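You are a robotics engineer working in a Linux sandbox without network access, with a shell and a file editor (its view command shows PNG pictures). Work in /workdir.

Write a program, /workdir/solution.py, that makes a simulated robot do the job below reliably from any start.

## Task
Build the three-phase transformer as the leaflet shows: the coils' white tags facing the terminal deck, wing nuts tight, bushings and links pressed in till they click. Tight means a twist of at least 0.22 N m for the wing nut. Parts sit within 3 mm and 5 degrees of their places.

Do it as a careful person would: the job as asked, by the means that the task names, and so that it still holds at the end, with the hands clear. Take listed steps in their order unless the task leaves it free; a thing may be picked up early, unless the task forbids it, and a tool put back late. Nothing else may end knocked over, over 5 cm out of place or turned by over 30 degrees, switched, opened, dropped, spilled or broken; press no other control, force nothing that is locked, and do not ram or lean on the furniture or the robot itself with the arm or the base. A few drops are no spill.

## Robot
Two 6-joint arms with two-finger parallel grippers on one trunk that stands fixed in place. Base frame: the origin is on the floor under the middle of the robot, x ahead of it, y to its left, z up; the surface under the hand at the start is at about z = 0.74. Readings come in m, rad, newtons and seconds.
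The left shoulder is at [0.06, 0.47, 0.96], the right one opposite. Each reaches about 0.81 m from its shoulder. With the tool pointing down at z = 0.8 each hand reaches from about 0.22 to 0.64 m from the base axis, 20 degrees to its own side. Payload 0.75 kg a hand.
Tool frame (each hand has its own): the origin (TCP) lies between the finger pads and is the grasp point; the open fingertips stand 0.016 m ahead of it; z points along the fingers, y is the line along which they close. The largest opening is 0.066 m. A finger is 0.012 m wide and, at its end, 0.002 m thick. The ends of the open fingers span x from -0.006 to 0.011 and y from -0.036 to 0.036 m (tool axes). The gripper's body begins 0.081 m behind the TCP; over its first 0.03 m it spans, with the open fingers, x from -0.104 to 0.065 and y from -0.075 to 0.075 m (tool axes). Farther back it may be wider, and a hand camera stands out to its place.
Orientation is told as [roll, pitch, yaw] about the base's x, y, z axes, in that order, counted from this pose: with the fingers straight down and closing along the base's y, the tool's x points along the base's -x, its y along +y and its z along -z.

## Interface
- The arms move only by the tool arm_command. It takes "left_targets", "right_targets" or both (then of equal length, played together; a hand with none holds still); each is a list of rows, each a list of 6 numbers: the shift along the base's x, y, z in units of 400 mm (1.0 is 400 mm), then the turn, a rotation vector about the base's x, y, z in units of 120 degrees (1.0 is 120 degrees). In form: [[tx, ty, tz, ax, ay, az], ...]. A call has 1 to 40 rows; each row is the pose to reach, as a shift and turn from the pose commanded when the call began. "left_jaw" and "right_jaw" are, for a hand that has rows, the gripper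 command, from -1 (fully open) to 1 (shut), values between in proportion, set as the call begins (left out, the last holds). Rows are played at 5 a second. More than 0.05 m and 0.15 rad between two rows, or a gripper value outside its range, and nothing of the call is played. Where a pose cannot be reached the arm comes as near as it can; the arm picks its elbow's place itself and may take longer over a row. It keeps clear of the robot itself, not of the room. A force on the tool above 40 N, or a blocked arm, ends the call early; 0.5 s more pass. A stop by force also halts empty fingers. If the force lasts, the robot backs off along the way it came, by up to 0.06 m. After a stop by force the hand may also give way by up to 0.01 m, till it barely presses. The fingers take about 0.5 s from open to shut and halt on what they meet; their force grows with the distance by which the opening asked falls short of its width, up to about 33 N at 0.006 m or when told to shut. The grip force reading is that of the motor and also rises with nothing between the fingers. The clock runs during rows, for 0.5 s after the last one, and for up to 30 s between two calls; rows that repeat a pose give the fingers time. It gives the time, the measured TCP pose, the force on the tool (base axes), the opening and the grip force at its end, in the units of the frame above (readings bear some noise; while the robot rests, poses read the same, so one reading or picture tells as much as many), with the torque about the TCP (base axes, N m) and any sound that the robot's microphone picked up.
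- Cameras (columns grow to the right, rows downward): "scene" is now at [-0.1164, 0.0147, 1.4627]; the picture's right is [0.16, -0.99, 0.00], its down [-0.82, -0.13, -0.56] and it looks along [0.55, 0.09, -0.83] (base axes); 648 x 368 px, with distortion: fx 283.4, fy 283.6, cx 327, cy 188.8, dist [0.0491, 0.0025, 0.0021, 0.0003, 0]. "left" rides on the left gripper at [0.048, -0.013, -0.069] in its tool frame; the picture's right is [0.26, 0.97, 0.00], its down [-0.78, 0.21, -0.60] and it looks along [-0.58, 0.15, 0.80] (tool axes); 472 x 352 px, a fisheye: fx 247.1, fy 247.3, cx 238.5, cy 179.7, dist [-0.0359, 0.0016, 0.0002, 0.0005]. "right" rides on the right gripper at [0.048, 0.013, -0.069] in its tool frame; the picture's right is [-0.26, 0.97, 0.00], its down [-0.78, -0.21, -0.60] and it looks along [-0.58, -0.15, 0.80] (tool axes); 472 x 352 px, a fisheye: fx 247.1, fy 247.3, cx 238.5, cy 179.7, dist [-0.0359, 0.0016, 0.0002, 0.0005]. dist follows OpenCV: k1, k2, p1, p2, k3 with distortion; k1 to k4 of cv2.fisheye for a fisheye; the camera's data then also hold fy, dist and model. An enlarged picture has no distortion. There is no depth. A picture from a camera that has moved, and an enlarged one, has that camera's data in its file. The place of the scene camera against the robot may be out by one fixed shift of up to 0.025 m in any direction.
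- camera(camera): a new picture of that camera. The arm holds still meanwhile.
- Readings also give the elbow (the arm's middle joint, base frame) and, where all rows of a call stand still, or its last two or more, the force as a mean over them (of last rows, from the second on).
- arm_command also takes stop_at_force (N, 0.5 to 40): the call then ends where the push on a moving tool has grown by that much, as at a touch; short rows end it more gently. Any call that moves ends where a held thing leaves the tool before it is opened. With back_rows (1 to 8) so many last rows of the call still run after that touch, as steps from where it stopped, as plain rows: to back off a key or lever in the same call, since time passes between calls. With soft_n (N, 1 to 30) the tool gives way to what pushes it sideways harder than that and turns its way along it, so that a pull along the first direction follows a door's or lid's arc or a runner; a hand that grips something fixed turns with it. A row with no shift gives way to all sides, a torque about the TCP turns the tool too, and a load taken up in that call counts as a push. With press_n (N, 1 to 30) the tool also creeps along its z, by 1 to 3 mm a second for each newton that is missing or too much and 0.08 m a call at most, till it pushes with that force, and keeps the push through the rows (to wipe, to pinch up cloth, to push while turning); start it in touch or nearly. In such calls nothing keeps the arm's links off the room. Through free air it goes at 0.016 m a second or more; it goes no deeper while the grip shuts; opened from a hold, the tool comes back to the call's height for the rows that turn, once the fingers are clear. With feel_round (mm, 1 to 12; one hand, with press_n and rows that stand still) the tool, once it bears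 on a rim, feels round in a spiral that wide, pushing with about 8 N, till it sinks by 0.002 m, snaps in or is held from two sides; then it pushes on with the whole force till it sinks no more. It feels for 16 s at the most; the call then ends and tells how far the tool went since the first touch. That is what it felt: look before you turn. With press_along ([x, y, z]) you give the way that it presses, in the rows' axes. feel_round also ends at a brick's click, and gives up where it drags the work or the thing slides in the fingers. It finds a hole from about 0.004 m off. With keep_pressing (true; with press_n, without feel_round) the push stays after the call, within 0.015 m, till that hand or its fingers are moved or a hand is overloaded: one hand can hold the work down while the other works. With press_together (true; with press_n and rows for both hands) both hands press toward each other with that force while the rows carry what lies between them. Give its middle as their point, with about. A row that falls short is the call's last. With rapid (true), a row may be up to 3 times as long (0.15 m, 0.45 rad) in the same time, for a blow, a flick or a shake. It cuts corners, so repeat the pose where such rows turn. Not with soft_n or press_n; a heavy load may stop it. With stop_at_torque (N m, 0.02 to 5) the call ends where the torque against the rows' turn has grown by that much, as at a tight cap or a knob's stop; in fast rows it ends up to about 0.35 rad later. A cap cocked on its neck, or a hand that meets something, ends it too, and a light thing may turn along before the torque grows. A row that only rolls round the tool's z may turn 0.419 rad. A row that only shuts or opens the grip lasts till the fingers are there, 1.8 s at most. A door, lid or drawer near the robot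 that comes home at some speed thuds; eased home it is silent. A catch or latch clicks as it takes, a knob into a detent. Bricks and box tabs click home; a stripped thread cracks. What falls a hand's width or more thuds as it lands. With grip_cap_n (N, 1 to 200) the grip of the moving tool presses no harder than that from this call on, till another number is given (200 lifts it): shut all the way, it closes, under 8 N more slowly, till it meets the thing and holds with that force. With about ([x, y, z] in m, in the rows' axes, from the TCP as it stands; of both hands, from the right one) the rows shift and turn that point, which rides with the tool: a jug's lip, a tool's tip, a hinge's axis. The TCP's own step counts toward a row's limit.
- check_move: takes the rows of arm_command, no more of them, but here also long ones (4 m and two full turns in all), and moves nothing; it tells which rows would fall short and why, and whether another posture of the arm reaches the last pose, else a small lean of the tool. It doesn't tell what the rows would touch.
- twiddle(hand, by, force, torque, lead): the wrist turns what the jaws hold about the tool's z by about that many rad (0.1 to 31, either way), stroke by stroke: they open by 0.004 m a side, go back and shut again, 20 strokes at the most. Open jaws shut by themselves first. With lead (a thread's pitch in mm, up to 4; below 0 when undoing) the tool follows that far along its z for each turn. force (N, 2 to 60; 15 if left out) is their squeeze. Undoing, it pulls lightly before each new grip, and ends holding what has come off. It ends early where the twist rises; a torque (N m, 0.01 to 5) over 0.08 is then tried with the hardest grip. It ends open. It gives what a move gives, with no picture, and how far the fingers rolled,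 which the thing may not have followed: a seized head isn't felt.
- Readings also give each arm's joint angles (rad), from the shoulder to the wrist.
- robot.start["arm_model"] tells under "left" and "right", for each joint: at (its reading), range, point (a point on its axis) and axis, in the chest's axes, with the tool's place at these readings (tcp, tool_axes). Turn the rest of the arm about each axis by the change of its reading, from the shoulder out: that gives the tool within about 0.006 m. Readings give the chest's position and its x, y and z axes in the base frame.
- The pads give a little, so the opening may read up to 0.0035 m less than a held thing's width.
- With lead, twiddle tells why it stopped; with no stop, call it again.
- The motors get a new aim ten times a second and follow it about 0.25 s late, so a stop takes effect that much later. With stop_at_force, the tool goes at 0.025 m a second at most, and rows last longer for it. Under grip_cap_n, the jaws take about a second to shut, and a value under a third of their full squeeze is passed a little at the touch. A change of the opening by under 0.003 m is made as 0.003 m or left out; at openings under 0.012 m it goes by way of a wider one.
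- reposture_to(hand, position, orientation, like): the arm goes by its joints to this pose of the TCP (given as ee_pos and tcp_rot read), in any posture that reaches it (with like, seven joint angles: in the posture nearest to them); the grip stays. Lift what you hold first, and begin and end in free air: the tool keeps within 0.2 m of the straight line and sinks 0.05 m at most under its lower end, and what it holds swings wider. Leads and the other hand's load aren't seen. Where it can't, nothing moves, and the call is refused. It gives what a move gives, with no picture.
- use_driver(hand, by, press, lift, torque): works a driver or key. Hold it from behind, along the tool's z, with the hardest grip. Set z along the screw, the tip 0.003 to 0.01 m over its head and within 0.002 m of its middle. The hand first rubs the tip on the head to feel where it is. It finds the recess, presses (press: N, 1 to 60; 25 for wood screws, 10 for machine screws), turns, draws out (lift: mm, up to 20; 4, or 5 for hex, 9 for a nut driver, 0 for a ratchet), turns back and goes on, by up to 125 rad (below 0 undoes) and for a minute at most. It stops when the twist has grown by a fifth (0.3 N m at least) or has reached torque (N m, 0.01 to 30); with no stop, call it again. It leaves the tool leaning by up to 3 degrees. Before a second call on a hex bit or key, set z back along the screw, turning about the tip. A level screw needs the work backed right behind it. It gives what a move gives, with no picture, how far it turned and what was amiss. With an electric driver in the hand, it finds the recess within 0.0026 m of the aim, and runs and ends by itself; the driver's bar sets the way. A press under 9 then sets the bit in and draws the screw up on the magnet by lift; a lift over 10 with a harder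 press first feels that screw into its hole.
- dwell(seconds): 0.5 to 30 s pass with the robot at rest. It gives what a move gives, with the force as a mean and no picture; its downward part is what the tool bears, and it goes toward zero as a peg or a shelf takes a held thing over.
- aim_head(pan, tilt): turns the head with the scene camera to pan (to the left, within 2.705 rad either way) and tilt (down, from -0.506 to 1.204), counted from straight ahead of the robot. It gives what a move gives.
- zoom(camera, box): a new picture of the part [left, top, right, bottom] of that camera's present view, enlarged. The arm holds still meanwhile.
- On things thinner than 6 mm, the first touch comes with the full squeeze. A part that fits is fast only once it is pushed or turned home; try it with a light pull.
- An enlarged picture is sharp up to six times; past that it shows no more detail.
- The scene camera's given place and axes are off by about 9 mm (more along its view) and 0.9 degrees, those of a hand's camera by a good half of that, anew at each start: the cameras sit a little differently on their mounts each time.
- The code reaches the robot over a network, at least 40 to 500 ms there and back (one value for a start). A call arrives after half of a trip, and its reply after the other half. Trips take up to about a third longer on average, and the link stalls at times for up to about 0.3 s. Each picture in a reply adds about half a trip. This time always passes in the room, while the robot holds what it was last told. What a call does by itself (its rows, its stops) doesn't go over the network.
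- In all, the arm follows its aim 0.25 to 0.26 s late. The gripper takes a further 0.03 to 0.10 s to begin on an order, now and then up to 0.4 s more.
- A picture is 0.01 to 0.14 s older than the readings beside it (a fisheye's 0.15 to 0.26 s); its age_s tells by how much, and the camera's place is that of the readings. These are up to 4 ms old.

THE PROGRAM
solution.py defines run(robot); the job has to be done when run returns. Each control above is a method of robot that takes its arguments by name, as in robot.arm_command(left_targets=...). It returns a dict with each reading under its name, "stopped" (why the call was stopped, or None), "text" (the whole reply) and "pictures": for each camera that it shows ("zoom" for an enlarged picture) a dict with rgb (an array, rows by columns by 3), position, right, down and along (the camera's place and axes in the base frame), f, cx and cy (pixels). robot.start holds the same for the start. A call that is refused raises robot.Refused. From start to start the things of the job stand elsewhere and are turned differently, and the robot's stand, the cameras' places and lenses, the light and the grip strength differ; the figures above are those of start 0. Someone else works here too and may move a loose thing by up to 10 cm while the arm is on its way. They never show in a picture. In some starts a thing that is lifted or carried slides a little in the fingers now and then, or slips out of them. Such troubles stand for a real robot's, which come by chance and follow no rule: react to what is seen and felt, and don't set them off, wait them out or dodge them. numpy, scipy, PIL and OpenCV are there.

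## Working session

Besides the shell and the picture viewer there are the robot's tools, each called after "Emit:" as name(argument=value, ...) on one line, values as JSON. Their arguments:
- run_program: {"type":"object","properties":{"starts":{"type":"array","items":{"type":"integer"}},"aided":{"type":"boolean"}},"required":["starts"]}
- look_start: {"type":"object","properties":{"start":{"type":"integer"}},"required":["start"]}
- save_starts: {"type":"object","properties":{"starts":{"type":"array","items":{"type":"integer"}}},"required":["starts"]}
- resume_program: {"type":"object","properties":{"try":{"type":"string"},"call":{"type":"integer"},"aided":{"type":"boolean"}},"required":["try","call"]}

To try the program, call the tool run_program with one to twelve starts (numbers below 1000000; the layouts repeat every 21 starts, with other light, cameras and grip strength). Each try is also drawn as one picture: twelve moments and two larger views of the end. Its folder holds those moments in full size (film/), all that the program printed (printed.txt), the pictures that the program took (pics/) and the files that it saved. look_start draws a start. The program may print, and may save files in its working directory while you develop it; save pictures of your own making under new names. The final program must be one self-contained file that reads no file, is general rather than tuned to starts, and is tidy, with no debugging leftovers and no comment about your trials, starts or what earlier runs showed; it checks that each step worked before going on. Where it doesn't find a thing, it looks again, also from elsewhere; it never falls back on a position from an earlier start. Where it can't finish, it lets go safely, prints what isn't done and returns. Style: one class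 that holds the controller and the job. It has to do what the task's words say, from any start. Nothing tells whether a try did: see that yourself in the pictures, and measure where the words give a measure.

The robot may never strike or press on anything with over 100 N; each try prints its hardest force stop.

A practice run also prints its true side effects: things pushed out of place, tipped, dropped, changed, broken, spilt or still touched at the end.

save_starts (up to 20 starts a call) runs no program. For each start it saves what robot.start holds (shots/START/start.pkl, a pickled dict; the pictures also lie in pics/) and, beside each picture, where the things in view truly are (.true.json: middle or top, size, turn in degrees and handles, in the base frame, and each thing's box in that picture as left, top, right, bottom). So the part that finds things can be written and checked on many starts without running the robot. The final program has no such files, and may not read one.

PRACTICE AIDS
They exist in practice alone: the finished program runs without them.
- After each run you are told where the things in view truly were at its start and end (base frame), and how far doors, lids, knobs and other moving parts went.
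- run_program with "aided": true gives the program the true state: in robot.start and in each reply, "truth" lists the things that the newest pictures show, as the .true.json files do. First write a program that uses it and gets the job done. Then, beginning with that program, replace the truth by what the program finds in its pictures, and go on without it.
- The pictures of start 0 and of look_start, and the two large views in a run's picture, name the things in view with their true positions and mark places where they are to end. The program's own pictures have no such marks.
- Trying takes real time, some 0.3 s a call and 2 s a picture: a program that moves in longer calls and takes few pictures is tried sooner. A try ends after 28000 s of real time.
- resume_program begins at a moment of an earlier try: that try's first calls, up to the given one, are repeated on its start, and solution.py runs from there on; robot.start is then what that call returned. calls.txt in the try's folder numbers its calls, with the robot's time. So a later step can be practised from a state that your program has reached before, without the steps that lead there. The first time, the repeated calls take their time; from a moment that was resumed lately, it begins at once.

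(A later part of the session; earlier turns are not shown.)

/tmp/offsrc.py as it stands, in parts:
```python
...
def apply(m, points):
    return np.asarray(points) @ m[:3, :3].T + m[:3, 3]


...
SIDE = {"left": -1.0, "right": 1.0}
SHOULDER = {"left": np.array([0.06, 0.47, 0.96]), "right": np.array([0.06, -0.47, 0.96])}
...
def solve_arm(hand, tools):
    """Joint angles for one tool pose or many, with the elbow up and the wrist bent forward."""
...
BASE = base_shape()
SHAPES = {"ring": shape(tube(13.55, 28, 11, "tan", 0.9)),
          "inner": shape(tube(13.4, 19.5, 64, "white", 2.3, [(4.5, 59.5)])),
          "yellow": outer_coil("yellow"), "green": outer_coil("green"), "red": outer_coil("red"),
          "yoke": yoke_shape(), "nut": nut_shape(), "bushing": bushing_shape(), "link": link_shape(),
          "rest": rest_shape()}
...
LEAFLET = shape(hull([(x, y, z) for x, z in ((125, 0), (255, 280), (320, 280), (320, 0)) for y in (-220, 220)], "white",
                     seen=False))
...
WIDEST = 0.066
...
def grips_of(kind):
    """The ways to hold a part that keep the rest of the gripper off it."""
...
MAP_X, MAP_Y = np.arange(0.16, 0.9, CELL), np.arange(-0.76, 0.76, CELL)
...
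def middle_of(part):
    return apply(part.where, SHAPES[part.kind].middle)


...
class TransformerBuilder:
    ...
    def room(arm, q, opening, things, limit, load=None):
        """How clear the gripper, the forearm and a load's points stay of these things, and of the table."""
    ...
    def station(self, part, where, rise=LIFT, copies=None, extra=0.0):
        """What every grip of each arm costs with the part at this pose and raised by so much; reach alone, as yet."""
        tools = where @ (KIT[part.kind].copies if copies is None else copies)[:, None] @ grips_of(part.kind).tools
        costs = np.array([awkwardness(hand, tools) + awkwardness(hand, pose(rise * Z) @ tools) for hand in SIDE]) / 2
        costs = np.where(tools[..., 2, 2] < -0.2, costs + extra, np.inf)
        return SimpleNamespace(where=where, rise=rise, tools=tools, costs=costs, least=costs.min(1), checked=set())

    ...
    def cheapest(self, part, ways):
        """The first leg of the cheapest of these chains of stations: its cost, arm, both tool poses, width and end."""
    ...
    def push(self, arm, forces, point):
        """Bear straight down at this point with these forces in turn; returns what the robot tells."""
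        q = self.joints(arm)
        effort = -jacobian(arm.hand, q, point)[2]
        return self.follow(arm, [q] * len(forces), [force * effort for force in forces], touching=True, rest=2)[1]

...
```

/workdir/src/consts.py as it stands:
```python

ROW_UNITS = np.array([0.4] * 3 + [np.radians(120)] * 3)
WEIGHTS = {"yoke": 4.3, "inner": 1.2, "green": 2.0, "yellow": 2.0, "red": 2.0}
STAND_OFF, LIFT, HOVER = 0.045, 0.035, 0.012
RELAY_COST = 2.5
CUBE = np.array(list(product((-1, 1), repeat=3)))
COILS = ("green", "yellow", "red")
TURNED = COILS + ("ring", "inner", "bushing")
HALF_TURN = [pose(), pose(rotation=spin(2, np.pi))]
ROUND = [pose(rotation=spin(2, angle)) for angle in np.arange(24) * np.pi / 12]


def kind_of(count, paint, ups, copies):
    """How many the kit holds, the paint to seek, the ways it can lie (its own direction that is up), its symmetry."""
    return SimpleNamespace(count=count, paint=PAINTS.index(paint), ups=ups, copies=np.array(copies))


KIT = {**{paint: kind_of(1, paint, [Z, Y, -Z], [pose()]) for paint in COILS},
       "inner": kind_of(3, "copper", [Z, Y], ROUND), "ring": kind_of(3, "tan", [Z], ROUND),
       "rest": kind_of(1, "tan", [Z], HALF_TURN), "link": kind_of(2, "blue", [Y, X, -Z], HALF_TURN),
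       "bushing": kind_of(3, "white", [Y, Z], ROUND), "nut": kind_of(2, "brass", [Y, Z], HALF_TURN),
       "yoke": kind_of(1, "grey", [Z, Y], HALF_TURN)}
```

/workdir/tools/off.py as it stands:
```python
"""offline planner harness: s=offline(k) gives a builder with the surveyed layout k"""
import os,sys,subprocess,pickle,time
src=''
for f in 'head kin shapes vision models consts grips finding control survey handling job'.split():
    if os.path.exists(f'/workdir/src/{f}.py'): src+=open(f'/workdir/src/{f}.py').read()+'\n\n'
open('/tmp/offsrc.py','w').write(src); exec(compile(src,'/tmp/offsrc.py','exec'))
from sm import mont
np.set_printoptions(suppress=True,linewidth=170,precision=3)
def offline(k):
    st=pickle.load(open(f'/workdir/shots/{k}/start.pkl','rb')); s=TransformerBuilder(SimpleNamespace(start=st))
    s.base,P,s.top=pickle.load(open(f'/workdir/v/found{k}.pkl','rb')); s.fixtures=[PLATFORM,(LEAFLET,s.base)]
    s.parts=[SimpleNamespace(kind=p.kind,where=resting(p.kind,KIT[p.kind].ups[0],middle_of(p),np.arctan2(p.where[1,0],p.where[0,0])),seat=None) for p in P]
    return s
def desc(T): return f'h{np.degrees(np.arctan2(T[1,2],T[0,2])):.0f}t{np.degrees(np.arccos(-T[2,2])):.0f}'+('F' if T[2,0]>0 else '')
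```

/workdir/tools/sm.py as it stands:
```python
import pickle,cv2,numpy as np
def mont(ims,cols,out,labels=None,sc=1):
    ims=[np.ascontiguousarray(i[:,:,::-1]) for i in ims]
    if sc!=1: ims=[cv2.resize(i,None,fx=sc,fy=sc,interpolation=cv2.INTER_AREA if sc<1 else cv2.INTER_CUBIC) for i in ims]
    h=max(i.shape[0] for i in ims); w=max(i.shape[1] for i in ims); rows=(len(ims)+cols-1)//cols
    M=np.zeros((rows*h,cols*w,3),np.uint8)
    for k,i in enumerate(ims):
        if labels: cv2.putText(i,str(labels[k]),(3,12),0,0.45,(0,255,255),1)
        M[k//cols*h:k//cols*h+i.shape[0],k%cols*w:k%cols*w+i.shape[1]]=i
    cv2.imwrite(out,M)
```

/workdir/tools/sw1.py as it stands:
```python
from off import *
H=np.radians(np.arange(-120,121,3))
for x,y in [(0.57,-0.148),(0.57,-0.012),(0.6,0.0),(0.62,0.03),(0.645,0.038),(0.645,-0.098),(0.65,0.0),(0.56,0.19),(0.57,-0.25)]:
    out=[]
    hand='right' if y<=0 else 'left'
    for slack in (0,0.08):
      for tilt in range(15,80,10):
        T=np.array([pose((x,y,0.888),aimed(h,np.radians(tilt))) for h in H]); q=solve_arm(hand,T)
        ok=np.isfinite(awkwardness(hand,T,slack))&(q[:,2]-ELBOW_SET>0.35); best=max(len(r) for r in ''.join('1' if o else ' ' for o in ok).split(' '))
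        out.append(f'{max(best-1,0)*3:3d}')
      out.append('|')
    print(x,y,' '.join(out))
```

```bash
cd /workdir && grep -v checkpoint runs/017_start0/say.txt | sed 's/v-1 //; s/None w/w/' | awk '{print $3,$4,$5,$6,$9,$NF, $(NF-1)}' | head -60 | paste -sd'|' | cut -c1-2500; grep -c "heard" runs/017_start0/say.txt
```

```text
0 1 37.0 37.0 14.8 0.12] 0.03|0 2 4.0 41.0 14.8 0.12] 0.06|0 3 4.0 45.0 14.8 0.08] 0.04|0 4 3.0 48.0 14.8 0.11] 0.04|0 5 5.0 53.0 14.8 ] 0.1|0 6 4.0 57.0 14.8 0.11] 0.12|0 7 4.0 61.0 14.8 0.09] 0.11|0 8 4.0 65.0 14.8 0.07] 0.02|0 9 3.0 68.0 14.8 0.07] 0.04|0 10 4.0 72.0 14.8 0.08] 0.03|0 11 4.0 76.0 14.8 0.07] 0.04|0 12 4.0 80.0 14.8 0.08] 0.17|0 13 5.0 85.0 14.8 0.07] 0.02|0 14 3.0 88.0 14.8 0.09] 0.02|0 15 4.0 92.0 14.8 0.05] 0.05|0 16 4.0 96.0 14.8 0.05] 0.02|0 17 4.0 100.0 14.8 0.07] 0.02|0 18 4.0 104.0 14.8 0.02] 0.18|0 19 4.0 108.0 14.8 0.02] 0.14|0 20 4.0 112.0 14.8 0.02] -0.12|0 21 4.0 116.0 14.8 0.04] -0.17|0 22 3.0 119.0 14.8 0.08] -0.1|0 23 5.0 124.0 14.8 0.07] -0.02|0 24 4.0 128.0 14.8 0.08] -0.04|0 25 3.0 131.0 14.8 0.08] -0.22|0 26 5.0 136.0 14.8 0.09] 0.|0 27 4.0 140.0 14.8 ] 0.1|0 28 3.0 143.0 14.8 0.09] -0.12|0 29 4.0 147.0 14.8 0.18] -0.15|0 30 3.0 150.0 14.8 0.23] -0.05|0 31 4.0 154.0 14.8 0.29] -0.09|0 32 3.0 157.0 14.8 0.36] -0.08|0 33 4.0 161.0 14.8 0.42] -0.1|0 34 3.0 164.0 14.8 0.46] -0.07|0 35 4.0 168.0 15.0 0.53] -0.17|0 36 3.0 171.0 15.1 0.62] -0.06|0 37 4.0 175.0 15.3 0.63] -0.13|0 38 3.0 178.0 15.3 0.74] 0.17|1 1 1.0 179.0 30.5 0.71] -0.05|1 2 0.0 179.0 31.2 0.67] -0.21|1 3 0.0 179.0 32.1 0.83] 0.04|1 4 1.0 180.0 32.8 0.67] 0.|1 5 0.0 180.0 33.2 0.68] 0.03|1 6 0.0 180.0 33.0 0.52] -0.18|1 7 0.0 180.0 32.8 0.46] -0.24|1 8 1.0 181.0 32.8 0.48] -0.11|1 9 0.0 181.0 33.0 ] 0.5|1 10 0.0 181.0 32.6 0.49] -0.13|1 11 0.0 181.0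 32.2 0.46] -0.05|1 12 0.0 181.0 31.6 0.67] -0.08|1 13 0.0 181.0 30.9 0.04] -0.25|1 14 0.0 181.0 30.7 0.12] 0.09|1 15 0.0 181.0 30.0 0.17] 0.21|1 16 0.0 181.0 29.1 -0.56] -0.54|1 17 -1.0 180.0 27.7 -0.58] -0.16|1 18 0.0 180.0 26.0 -0.62] -0.11|1 19 -1.0 179.0 25.1 -0.48] -0.5|1 20 -17.0 162.0 14.8 0.06] -0.29|1 21 0.0 162.0 14.8 0.13] -0.12|1 22 0.0 162.0 14.8 0.16] -0.03
0
```

```bash
cd /workdir
cat > tools/mp.py <<'F'
"""top-down maps of the surveyed layouts"""
from off import *
ims=[]
for k in map(int,sys.argv[1:]):
    s=offline(k); im=np.full((420,800,3),255,np.uint8); px=lambda p: np.column_stack([(0.75-p[:,1])*533,(0.88-p[:,0])*533]).astype(np.int32)
    m=np.argwhere(s.top>0); cv2.fillConvexPoly(im,cv2.convexHull(px(np.column_stack([MAP_X[m[:,0]],MAP_Y[m[:,1]]]))),(225,235,245))
    for h in SIDE:
        c=px(SHOULDER[h][None])[0]
        for r,col in ((0.58,(0,200,0)),(0.68,(255,150,0)),(0.76,(255,0,0))): cv2.circle(im,tuple(map(int,c)),int(r*533),col,1)
    cols=dict(ring=(200,170,120),inner=(200,100,30),yellow=(230,210,0),green=(0,160,60),red=(220,0,0),yoke=(60,60,60),nut=(200,160,0),bushing=(150,150,150),link=(0,60,220),rest=(160,120,80))
    for body,where,c in [(LEAFLET,s.base,(200,200,200)),(BASE,s.base,None)]+[(SHAPES[p.kind],p.where,cols[p.kind]) for p in s.parts]:
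        for so in body.solids:
            hl=cv2.convexHull(px(apply(where,so)))
            cv2.polylines(im,[hl],True,(0,0,0),1) if c is None else cv2.fillConvexPoly(im,hl,c)
    ims.append(im[:380,20:780])
mont(ims,2,'../v/t0.png',sys.argv[1:],0.85)
F
cd tools && python mp.py 0 1 2 3 4 5 6 7 8 9
```

```text
(no output)
```

View /workdir/v/t0.png

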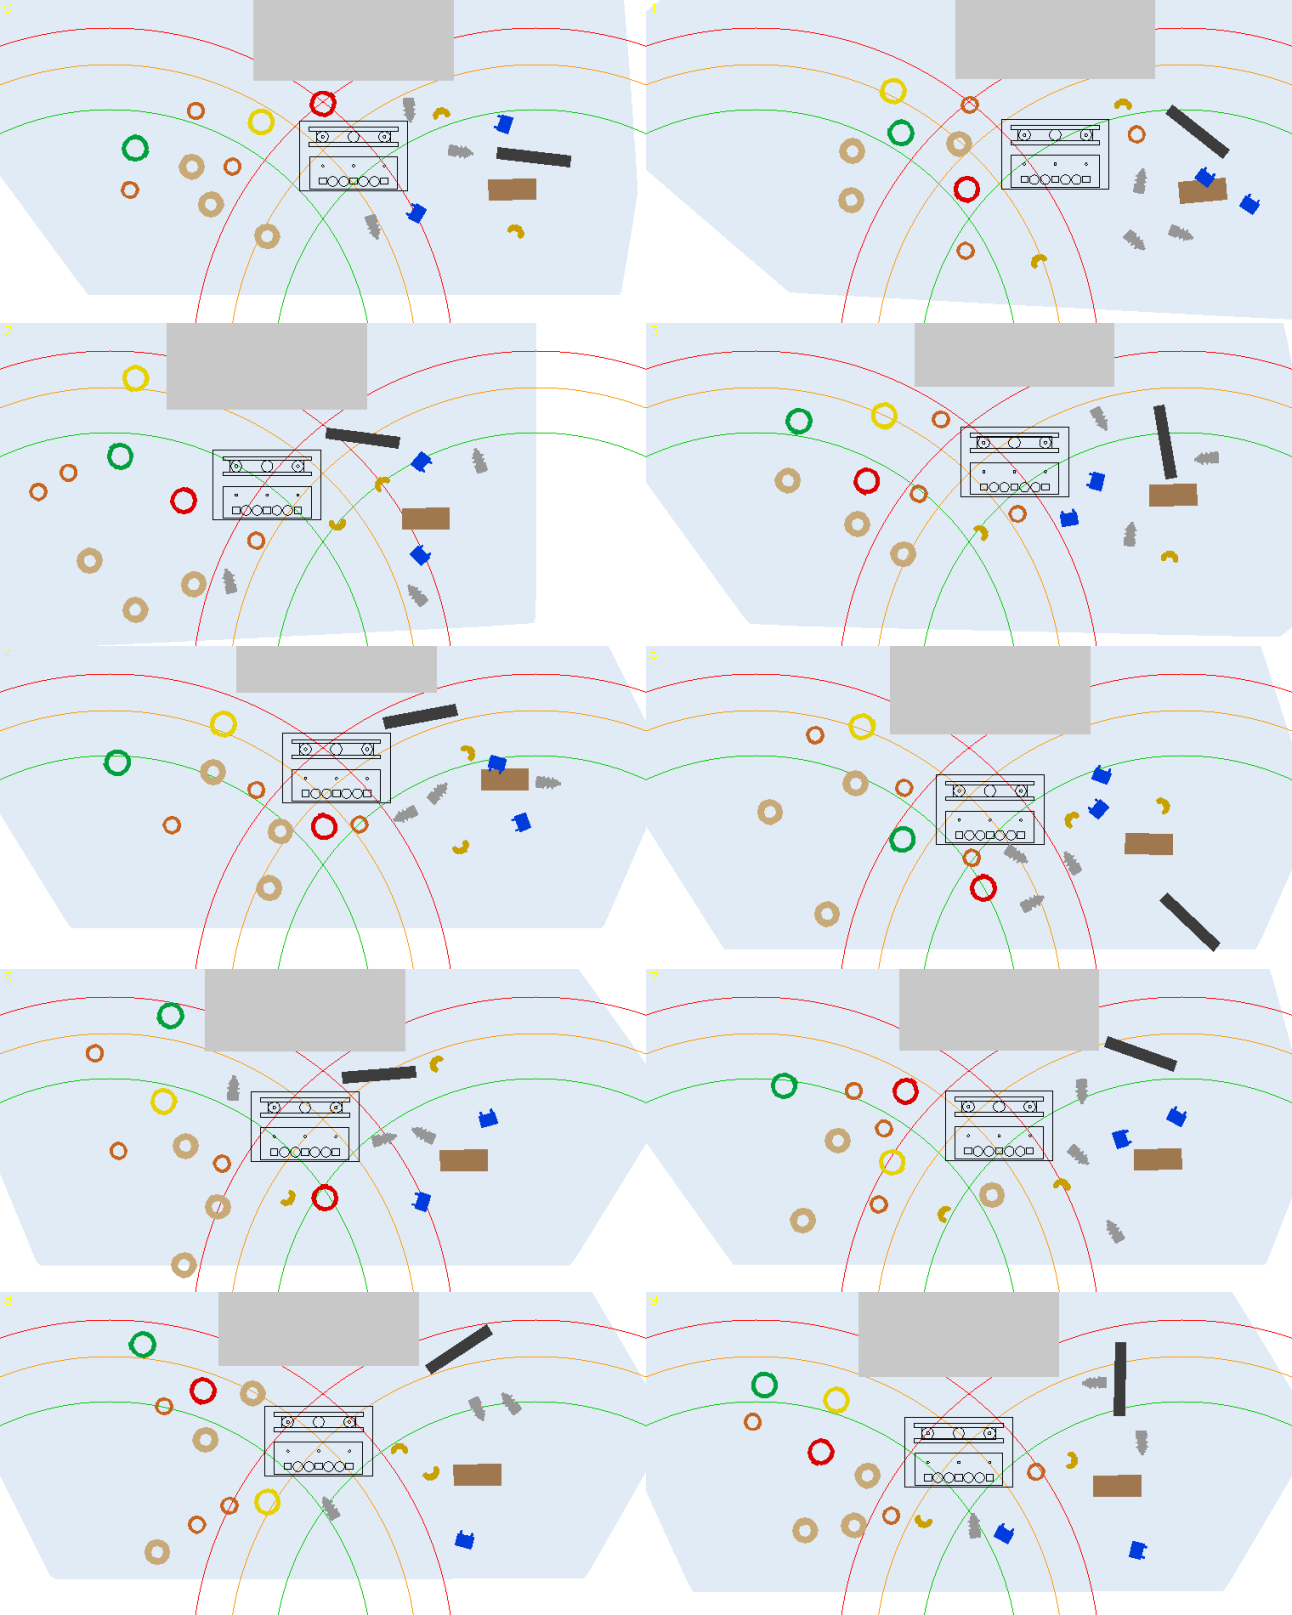

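```bash
cd /workdir/tools && cat > pl2.py <<'F'
"""which parts have no pick with only the fixtures/base/rest in the way, and why"""
from off import *
from collections import Counter
for k in map(int,sys.argv[1:]):
    s=offline(k); allp=list(s.parts)
    for p in allp:
        if p.kind=='rest': continue
        s.parts=allp; st=s.station(p,p.where); a=s.cheapest(p,[(st,st)])
        if a: continue
        s.parts=[q for q in allp if q.kind=='rest' or q is p]; st=s.station(p,p.where); n=np.isfinite(st.costs).sum(); idx=np.argwhere(np.isfinite(st.costs)); b=s.cheapest(p,[(st,st)])
        why=Counter()
        for side,c,g in idx[:60]:
            arm=s.arms[side]; T=st.tools[c,g]; q=solve_arm(arm.hand,T); w=min(grips_of(p.kind).widths[g]+.008,WIDEST)
            for nm,th in (('leaf',[s.fixtures[1]]),('base',[(BASE,s.base)]),('rest',[(SHAPES[r.kind],r.where) for r in s.parts if r is not p])):
                l,ab=s.room(arm,q,w,th,0.007)
                if l<0 and ab>-0.01: why[nm]+=1
            if ab<-0.0005: why['table']+=1
        m=middle_of(p); print(k,p.kind,m[:2],'d',min(np.linalg.norm((m-SHOULDER[h])[:2]) for h in SIDE).round(3),'reachable',n,'alone:',b and desc(b.take),dict(why))
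F
python pl2.py 0 1 2 3 4 5 6 7 8 9 | cut -c1-160
```

```text
0 red [ 0.651 -0.001] d 0.755 reachable 0 alone: None {}
0 bushing [ 0.637 -0.191] d 0.641 reachable 56 alone: None {'table': 39, 'base': 20}
1 inner [ 0.648 -0.002] d 0.752 reachable 0 alone: None {}
1 ring [0.563 0.021] d 0.674 reachable 21 alone: h-44t35 {'table': 13}
1 link [ 0.489 -0.523] d 0.433 reachable 21 alone: None {'rest': 18, 'table': 4}
2 yoke [ 0.626 -0.088] d 0.683 reachable 0 alone: None {}
3 inner [0.667 0.061] d 0.732 reachable 0 alone: None {}
4 nut [ 0.646 -0.323] d 0.604 reachable 0 alone: None {}
4 yoke [ 0.724 -0.215] d 0.712 reachable 0 alone: None {}
6 green [0.777 0.336] d 0.729 reachable 0 alone: None {}
6 nut [ 0.672 -0.25 ] d 0.651 reachable 0 alone: None {}
6 yoke [ 0.646 -0.124] d 0.681 reachable 0 alone: None {}
7 yoke [ 0.693 -0.38 ] d 0.639 reachable 0 alone: None {}
8 ring [0.656 0.155] d 0.674 reachable 17 alone: h-43t35F {'table': 10, 'base': 8}
8 yoke [ 0.753 -0.301] d 0.713 reachable 0 alone: None {}
9 bushing [ 0.68  -0.277] d 0.649 reachable 30 alone: None {'table': 30}
```

```bash
cd /workdir && wc -l src/* && cat build.sh
```

```text
   22 src/consts.py
  280 src/control.py
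  150 src/finding.py
   54 src/grips.py
  202 src/handling.py
   10 src/head.py
  123 src/kin.py
  115 src/models.py
  151 src/shapes.py
   71 src/survey.py
  188 src/vision.py
 1366 total
#!/bin/bash
# build.sh [experiment file]  -> solution.py (dev build if an experiment is given)
cd /workdir
P=""; for f in head kin shapes vision models consts grips finding control survey handling job; do [ -f src/$f.py ] && P="$P src/$f.py"; done
python - $1 $P <<'F'
import sys
a=sys.argv[1:]; exp=a.pop(0) if not a[0].startswith('src/') else None
out=''
for f in a:
    t=open(f).read().strip('\n')
    out+=('' if not out else '\n\n' if t.startswith('    ') or f.endswith(('kin.py','consts.py')) else '\n\n\n')+t
out+='\n'+(open('tools/dev.py').read()+'\n\n'+open('exp/common.py').read()+'\n\n'+open(exp).read() if exp else '\n\ndef run(robot):\n    TransformerBuilder(robot).build()\n')
compile(out,'solution.py','exec'); open('solution.py','w').write(out)
F
```

```bash
cd /workdir && cat src/head.py src/kin.py src/shapes.py src/consts.py
```

```text
from functools import cache
from itertools import product
from types import SimpleNamespace

import cv2
import numpy as np
from scipy.optimize import least_squares
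from scipy.spatial import ConvexHull
from scipy.spatial.transform import Rotation

# ---------------------------------------------------------------- frames

X, Y, Z = np.eye(3)
DOWN = np.diag([-1.0, 1.0, -1.0])


def turn(vector):
    return Rotation.from_rotvec(vector).as_matrix()


def turn_of(matrix):
    return Rotation.from_matrix(matrix[:3, :3]).as_rotvec()


def spin(axis, angle):
    c, s = np.cos(angle), np.sin(angle)
    i, j = (axis + 1) % 3, (axis + 2) % 3
    m = np.zeros(np.shape(angle) + (3, 3))
    m[..., axis, axis], m[..., i, i], m[..., i, j], m[..., j, i], m[..., j, j] = 1, c, -s, s, c
    return m


def pose(position=(0, 0, 0), rotation=None):
    m = np.eye(4)
    m[:3, 3] = position
    if rotation is not None:
        m[:3, :3] = rotation
    return m


def inverse(m):
    return pose(-m[:3, :3].T @ m[:3, 3], m[:3, :3].T)


def apply(m, points):
    return np.asarray(points) @ m[:3, :3].T + m[:3, 3]


def unit(v):
    return v / np.maximum(np.linalg.norm(v, axis=-1, keepdims=True), 1e-12)


def wrap(angle):
    return (angle + np.pi) % (2 * np.pi) - np.pi


def aimed(yaw, tilt):
    """Tool axes for fingers that lean by tilt from straight down toward the heading yaw."""
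    return spin(2, yaw) @ spin(1, -tilt) @ DOWN


# ---------------------------------------------------------------- arms

SIDE = {"left": -1.0, "right": 1.0}
SHOULDER = {"left": np.array([0.06, 0.47, 0.96]), "right": np.array([0.06, -0.47, 0.96])}
UPPER, ELBOW_SET, FOREARM, HAND = 0.30585, 0.19595, 0.3, 0.1997
LOW = np.array([-3.054, -1.815, 0.035, -3.054, -1.833, -3.054])
HIGH = np.array([3.054, 1.222, 3.107, 3.054, 2.199, 3.054])
STIFFNESS = np.array([43.0, 265.0, 227.0, 78.0, 37.0, 10.4])
PLAY = np.array([1.0, 3.9, 0.6, 2.5, 2.5, 3.5]) * 1e-3
RUB = np.array([0.0, 0.5, 0.7, 0.0, 0.0, 0.0])


def chain(hand, q):
    """Tool pose, and a point and the direction of each joint's axis."""
    s, start = SIDE[hand], SHOULDER[hand]
    r1 = spin(2, s * q[0])
    elbow = start + r1 @ spin(1, q[1] + ELBOW_SET) @ Z * UPPER
    r3 = r1 @ spin(1, q[1] + q[2])
    wrist = elbow + r3[:, 2] * FOREARM
    r4 = r3 @ spin(2, s * q[3])
    r6 = r4 @ spin(1, q[4]) @ spin(2, s * q[5])
    points = np.array([start, start, elbow, wrist, wrist, wrist])
    axes = np.array([s * Z, r1[:, 1], r1[:, 1], s * r3[:, 2], r4[:, 1], s * r6[:, 2]])
    return pose(wrist + r6[:, 2] * HAND, r6), points, axes


def solve_arm(hand, tools):
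    """Joint angles for one tool pose or many, with the elbow up and the wrist bent forward."""
    s = SIDE[hand]
    v = tools[..., :3, 3] - tools[..., :3, 2] * HAND - SHOULDER[hand]
    far = np.linalg.norm(v, axis=-1)
    bend = np.arccos(np.clip((far ** 2 - UPPER ** 2 - FOREARM ** 2) / (2 * UPPER * FOREARM), -1, 1))
    heading = np.arctan2(v[..., 1], v[..., 0])
    lean = np.arccos(v[..., 2] / far) - np.arctan2(FOREARM * np.sin(bend), UPPER + FOREARM * np.cos(bend))
    m = np.swapaxes(spin(2, heading) @ spin(1, lean + bend), -1, -2) @ tools[..., :3, :3]
    return np.stack([s * heading, lean - ELBOW_SET, bend + ELBOW_SET, s * np.arctan2(m[..., 1, 2], m[..., 0, 2]),
                     np.arccos(np.clip(m[..., 2, 2], -1, 1)), s * np.arctan2(m[..., 2, 1], -m[..., 2, 0])], -1)


def jacobian(hand, q, point=None):
    tool, points, axes = chain(hand, q)
    return np.vstack([np.cross(axes, (tool[:3, 3] if point is None else point) - points).T, axes.T])


def droop(hand, q, load=0.0):
    """How far the weight of the arm and its load bends each soft joint, and the play that friction leaves it."""
    tool, points, axes = chain(hand, q)
    weights = [(points[2], 2, 14.0), (points[3] + 0.08 * tool[:3, 2], 6, 5.0), (tool[:3, 3], 6, load)]
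    bent = sum((np.cross(at - points, -weight * Z) * axes).sum(1) * (np.arange(6) < bearers)
               for at, bearers, weight in weights) / STIFFNESS
    return bent, PLAY + RUB * np.abs(bent)


def awkwardness(hand, tools, slack=0.0):
    """A cost for each tool pose; infinite out of reach and too near a joint's limit or a singular posture."""
    q = solve_arm(hand, tools)
    bend, wrist, room = q[..., 2] - ELBOW_SET, q[..., 4], np.minimum(q - LOW, HIGH - q).min(-1)
    cost = 3 * np.maximum(0.6 - bend, 0) + 2 * np.maximum(0.5 - wrist, 0) + 2 * np.maximum(0.4 - room, 0)
    return np.where(np.minimum(np.minimum(bend, wrist) - 0.1, room) < 0.15 - slack, np.inf, cost + 0.1 * q[..., 3] ** 2)


def between(first, last, share):
    """The pose that share of the way from first to last."""
    return pose(first[:3, 3] + share * (last - first)[:3, 3],
                turn(share * turn_of(last[:3, :3] @ first[:3, :3].T)) @ first[:3, :3])


def joint_steps(hand, first, last, stride=0.028, swing=0.11):
    """Joint angles on the straight way between two postures, so close that the tool makes short steps."""
    rates = [jacobian(hand, first + share * (last - first)) @ (last - first) for share in (0, 0.25, 0.5, 0.75, 1)]
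    count = int(max(max(np.linalg.norm(r[:3]) / stride, np.linalg.norm(r[3:]) / swing) for r in rates)) + 1
    return [first + (last - first) * (i + 1) / count for i in range(count)]
# ---------------------------------------------------------------- shapes
# A shape holds convex solids (for sight lines and clearances) and points along its edges,
# each with the two faces that meet there (for matching pictures). Sizes are given in mm.

MM = 0.001
PAINTS = ["grey", "steel", "white", "brown", "maroon", "blue", "brass", "tan", "copper", "yellow", "green", "red",
          "dark", "table"]


def edge_rows(a, b, normals, into, paints, sharp, step):
    """Rows of point, tangent, two normals, the way into the first face, two paints and sharpness."""
    a, b = np.atleast_2d(a), np.atleast_2d(b)
    count = max(1, int(round(np.linalg.norm(b[0] - a[0]) / step)))
    rest = np.column_stack([unit(b - a), np.atleast_2d(normals[0]), np.atleast_2d(normals[1]), np.atleast_2d(into),
                            np.tile([PAINTS.index(paints[0]), PAINTS.index(paints[1]), sharp], (len(a), 1))])
    return np.vstack([np.column_stack([(a + (b - a) * (i + 0.5) / count) * MM, rest]) for i in range(count)])


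def hull(corners, paint, step=3.0, sharp=False, seen=True):
    corners = np.asarray(corners, float)
    outer = ConvexHull(corners)
    rows = [np.zeros((0, 18))]
    for i, (face, beside) in enumerate(zip(outer.simplices, outer.neighbors) if seen else ()):
        for k, j in enumerate(beside):
            first, second = outer.equations[i, :3], outer.equations[j, :3]
            if j > i and first @ second < 0.9995:
                a, b = corners[np.delete(face, k)]
                into = np.cross(first, unit(b - a))
                into *= np.sign(into @ (corners[face[k]] - a))
                rows.append(edge_rows(a, b, (first, second), into, (paint, paint), sharp and first @ second < 0.5, step))
    return SimpleNamespace(edges=np.vstack(rows), solids=[corners[outer.vertices] * MM])


def box(xs, ys, zs, paint, bevel=0.0, **options):
    low, high = np.array([xs, ys, zs], float).T
    signs = np.array(list(product((-1, 1), repeat=3)))
    corners = [(low + high) / 2 + signs * ((high - low) / 2 - bevel * (1 - axis)) for axis in np.eye(3)]
    return hull(np.unique(np.vstack(corners), axis=0), paint, **options)


def lathe(profile, at=(0, 0), step=3.0, solids=(), creases=()):
    """A turned shape. The profile lists (radius, height, paint of the face that follows), outside going up.

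    Solids are (bore, [(radius, height), ...]) for each convex stretch.
    """
    sides = 48 if max(p[0] for p in profile) > 8 else 24
    angle = np.arange(sides) * 2 * np.pi / sides
    half = np.pi / sides
    centre = np.array([*at, 0.0])

    def around(radial, axial, phase):
        return np.column_stack([radial * np.cos(angle + phase), radial * np.sin(angle + phase), np.full(sides, axial)])

    rz = np.array([p[:2] for p in profile], float)
    ways = unit(np.diff(rz, axis=0))
    rows = []
    for i, (dr, dz) in enumerate(ways):
        paint = profile[i][2]
        if abs(dz) > 0.2:
            rows.append(edge_rows(around(*rz[i], 0) + centre, around(*rz[i + 1], 0) + centre,
                                  (around(dz, -dr, half), around(dz, -dr, -half)), around(1, 0, np.pi / 2),
                                  (paint, paint), False, step))
        if i:
            (pr, pz), before = ways[i - 1], profile[i - 1][2]
            marked = before != paint or i in creases
            if marked or pr * dz - pz * dr > 0.01:
                ring, along = around(*rz[i], half) + centre, around(0.01, 0, half + np.pi / 2)
                every = max(1, int(step / (2 * half * rz[i, 0])))
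                rows.append(edge_rows(ring - along, ring + along, (around(dz, -dr, half), around(pz, -pr, half)),
                                      around(dr, dz, half), (paint, before), marked, step)[::every])
    blocks = []
    for bore, outline in solids:
        rings = np.array([around(r, z, 0)[::sides // 12] + centre for r, z in outline])
        if bore:
            inner = np.array([around(bore * 1.04, z, 0)[::sides // 12] + centre for z in (outline[0][1], outline[-1][1])])
            both = np.concatenate([rings, inner])
            blocks += [both[:, [k - 1, k]].reshape(-1, 3) * MM for k in range(12)]
        else:
            blocks.append(rings.reshape(-1, 3) * MM)
    return SimpleNamespace(edges=np.vstack(rows), solids=blocks)


def rod(radius, zs, paint, at=(0, 0), bevel=0.0, step=3.0):
    top = [(radius, zs[1] - bevel), (radius - bevel, zs[1])] if bevel else [(radius, zs[1])]
    outline = [(radius, zs[0])] + top
    return lathe([(r, z, paint) for r, z in [(0, zs[0])] + outline + [(0, zs[1])]], at, step, [(0, outline)])


def shape(*pieces):
    solids = [s for p in pieces for s in p.solids]
    planes = [np.unique(ConvexHull(s).equations.round(7), axis=0) for s in solids]
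    most = max(map(len, planes))
    middles = np.array([(s.min(0) + s.max(0)) / 2 for s in solids])
    corners = np.vstack(solids)
    return SimpleNamespace(
        edges=np.vstack([p.edges for p in pieces]), solids=solids, corners=corners, middles=middles,
        planes=np.array([np.vstack([p] + [p[:1]] * (most - len(p))) for p in planes]),
        radii=np.array([np.linalg.norm(s - m, axis=1).max() for s, m in zip(solids, middles)]),
        halves=np.array([np.ptp(s, axis=0) / 2 for s in solids]),
        middle=(corners.min(0) + corners.max(0)) / 2, reach=np.linalg.norm(np.ptp(corners, axis=0)) / 2)


def hidden(eye, points, body, where, grow):
    """Which points lie behind the body, grown by that much, as seen from the eye."""
    back = inverse(where)
    eye, points = apply(back, eye), apply(back, points)
    rays = points - eye
    length = np.linalg.norm(rays, axis=1)
    to_middle = body.middles - eye
    ahead = np.clip(rays @ to_middle.T / length[:, None], 0, length[:, None])
    off = (to_middle ** 2).sum(1) - 2 * ahead * (rays @ to_middle.T) / length[:, None] + ahead ** 2
    ray, solid = np.nonzero(off < (body.radii + max(grow, 0)) ** 2)
    planes = body.planes[solid]
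    height = planes[:, :, :3] @ eye + planes[:, :, 3] - grow
    rate = np.einsum("nkc,nc->nk", planes[:, :, :3], rays[ray])
    cross = -height / np.where(np.abs(rate) < 1e-12, 1e-12, rate)
    enter = np.where(rate < -1e-12, cross, 0).max(1, initial=0)
    leave = np.where(rate >= -1e-12, cross, 1).min(1, initial=1)
    result = np.zeros(len(points), bool)
    result[ray[(enter < leave) & (enter < 1 - (0.0006 + 3 * max(grow, 0)) / length[ray])]] = True
    return result


def skin(solids, spacing):
    """Points about that far apart all over the solids' faces."""
    points = []
    for solid in solids:
        for corners in solid[ConvexHull(solid).simplices]:
            count = int(np.linalg.norm(corners - np.roll(corners, 1, 0), axis=1).max() / spacing * 2) + 1
            shares = np.array([(i, j, count - i - j) for i in range(count + 1) for j in range(count + 1 - i)])
            points.append(shares @ corners / count)
    points = np.vstack(list(solids) + points)
    first = np.unique(np.floor(points / spacing).astype(int), axis=0, return_index=True)[1]
    return points[np.union1d(first, np.arange(sum(map(len, solids))))]


def clearance(points, margins, things, limit=0.012):
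    """The least room, up to limit, between points with their margins and these placed shapes."""
    least, low, high = limit, points.min(0), points.max(0)
    for body, where, *_ in things:
        middle, span = apply(where, body.middle), body.reach + limit + margins.max()
        if np.linalg.norm(middle - np.clip(middle, low, high)) > span:
            continue
        close = ((points - middle) ** 2).sum(1) < span ** 2
        local, spare = apply(inverse(where), points[close]), margins[close]
        boxed = np.abs(local[:, None] - body.middles) - body.halves < (limit + spare)[:, None, None]
        point, solid = np.nonzero(boxed.all(2))
        planes = body.planes[solid]
        gaps = (np.einsum("nkc,nc->nk", planes[:, :, :3], local[point]) + planes[:, :, 3]).max(1) - spare[point]
        least = gaps.min(initial=least)
    return least

ROW_UNITS = np.array([0.4] * 3 + [np.radians(120)] * 3)
WEIGHTS = {"yoke": 4.3, "inner": 1.2, "green": 2.0, "yellow": 2.0, "red": 2.0}
STAND_OFF, LIFT, HOVER = 0.045, 0.035, 0.012
RELAY_COST = 2.5
CUBE = np.array(list(product((-1, 1), repeat=3)))
COILS = ("green", "yellow", "red")
TURNED = COILS + ("ring", "inner", "bushing")
HALF_TURN = [pose(), pose(rotation=spin(2, np.pi))]
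ROUND = [pose(rotation=spin(2, angle)) for angle in np.arange(24) * np.pi / 12]


def kind_of(count, paint, ups, copies):
    """How many the kit holds, the paint to seek, the ways it can lie (its own direction that is up), its symmetry."""
    return SimpleNamespace(count=count, paint=PAINTS.index(paint), ups=ups, copies=np.array(copies))


KIT = {**{paint: kind_of(1, paint, [Z, Y, -Z], [pose()]) for paint in COILS},
       "inner": kind_of(3, "copper", [Z, Y], ROUND), "ring": kind_of(3, "tan", [Z], ROUND),
       "rest": kind_of(1, "tan", [Z], HALF_TURN), "link": kind_of(2, "blue", [Y, X, -Z], HALF_TURN),
       "bushing": kind_of(3, "white", [Y, Z], ROUND), "nut": kind_of(2, "brass", [Y, Z], HALF_TURN),
       "yoke": kind_of(1, "grey", [Z, Y], HALF_TURN)}
```

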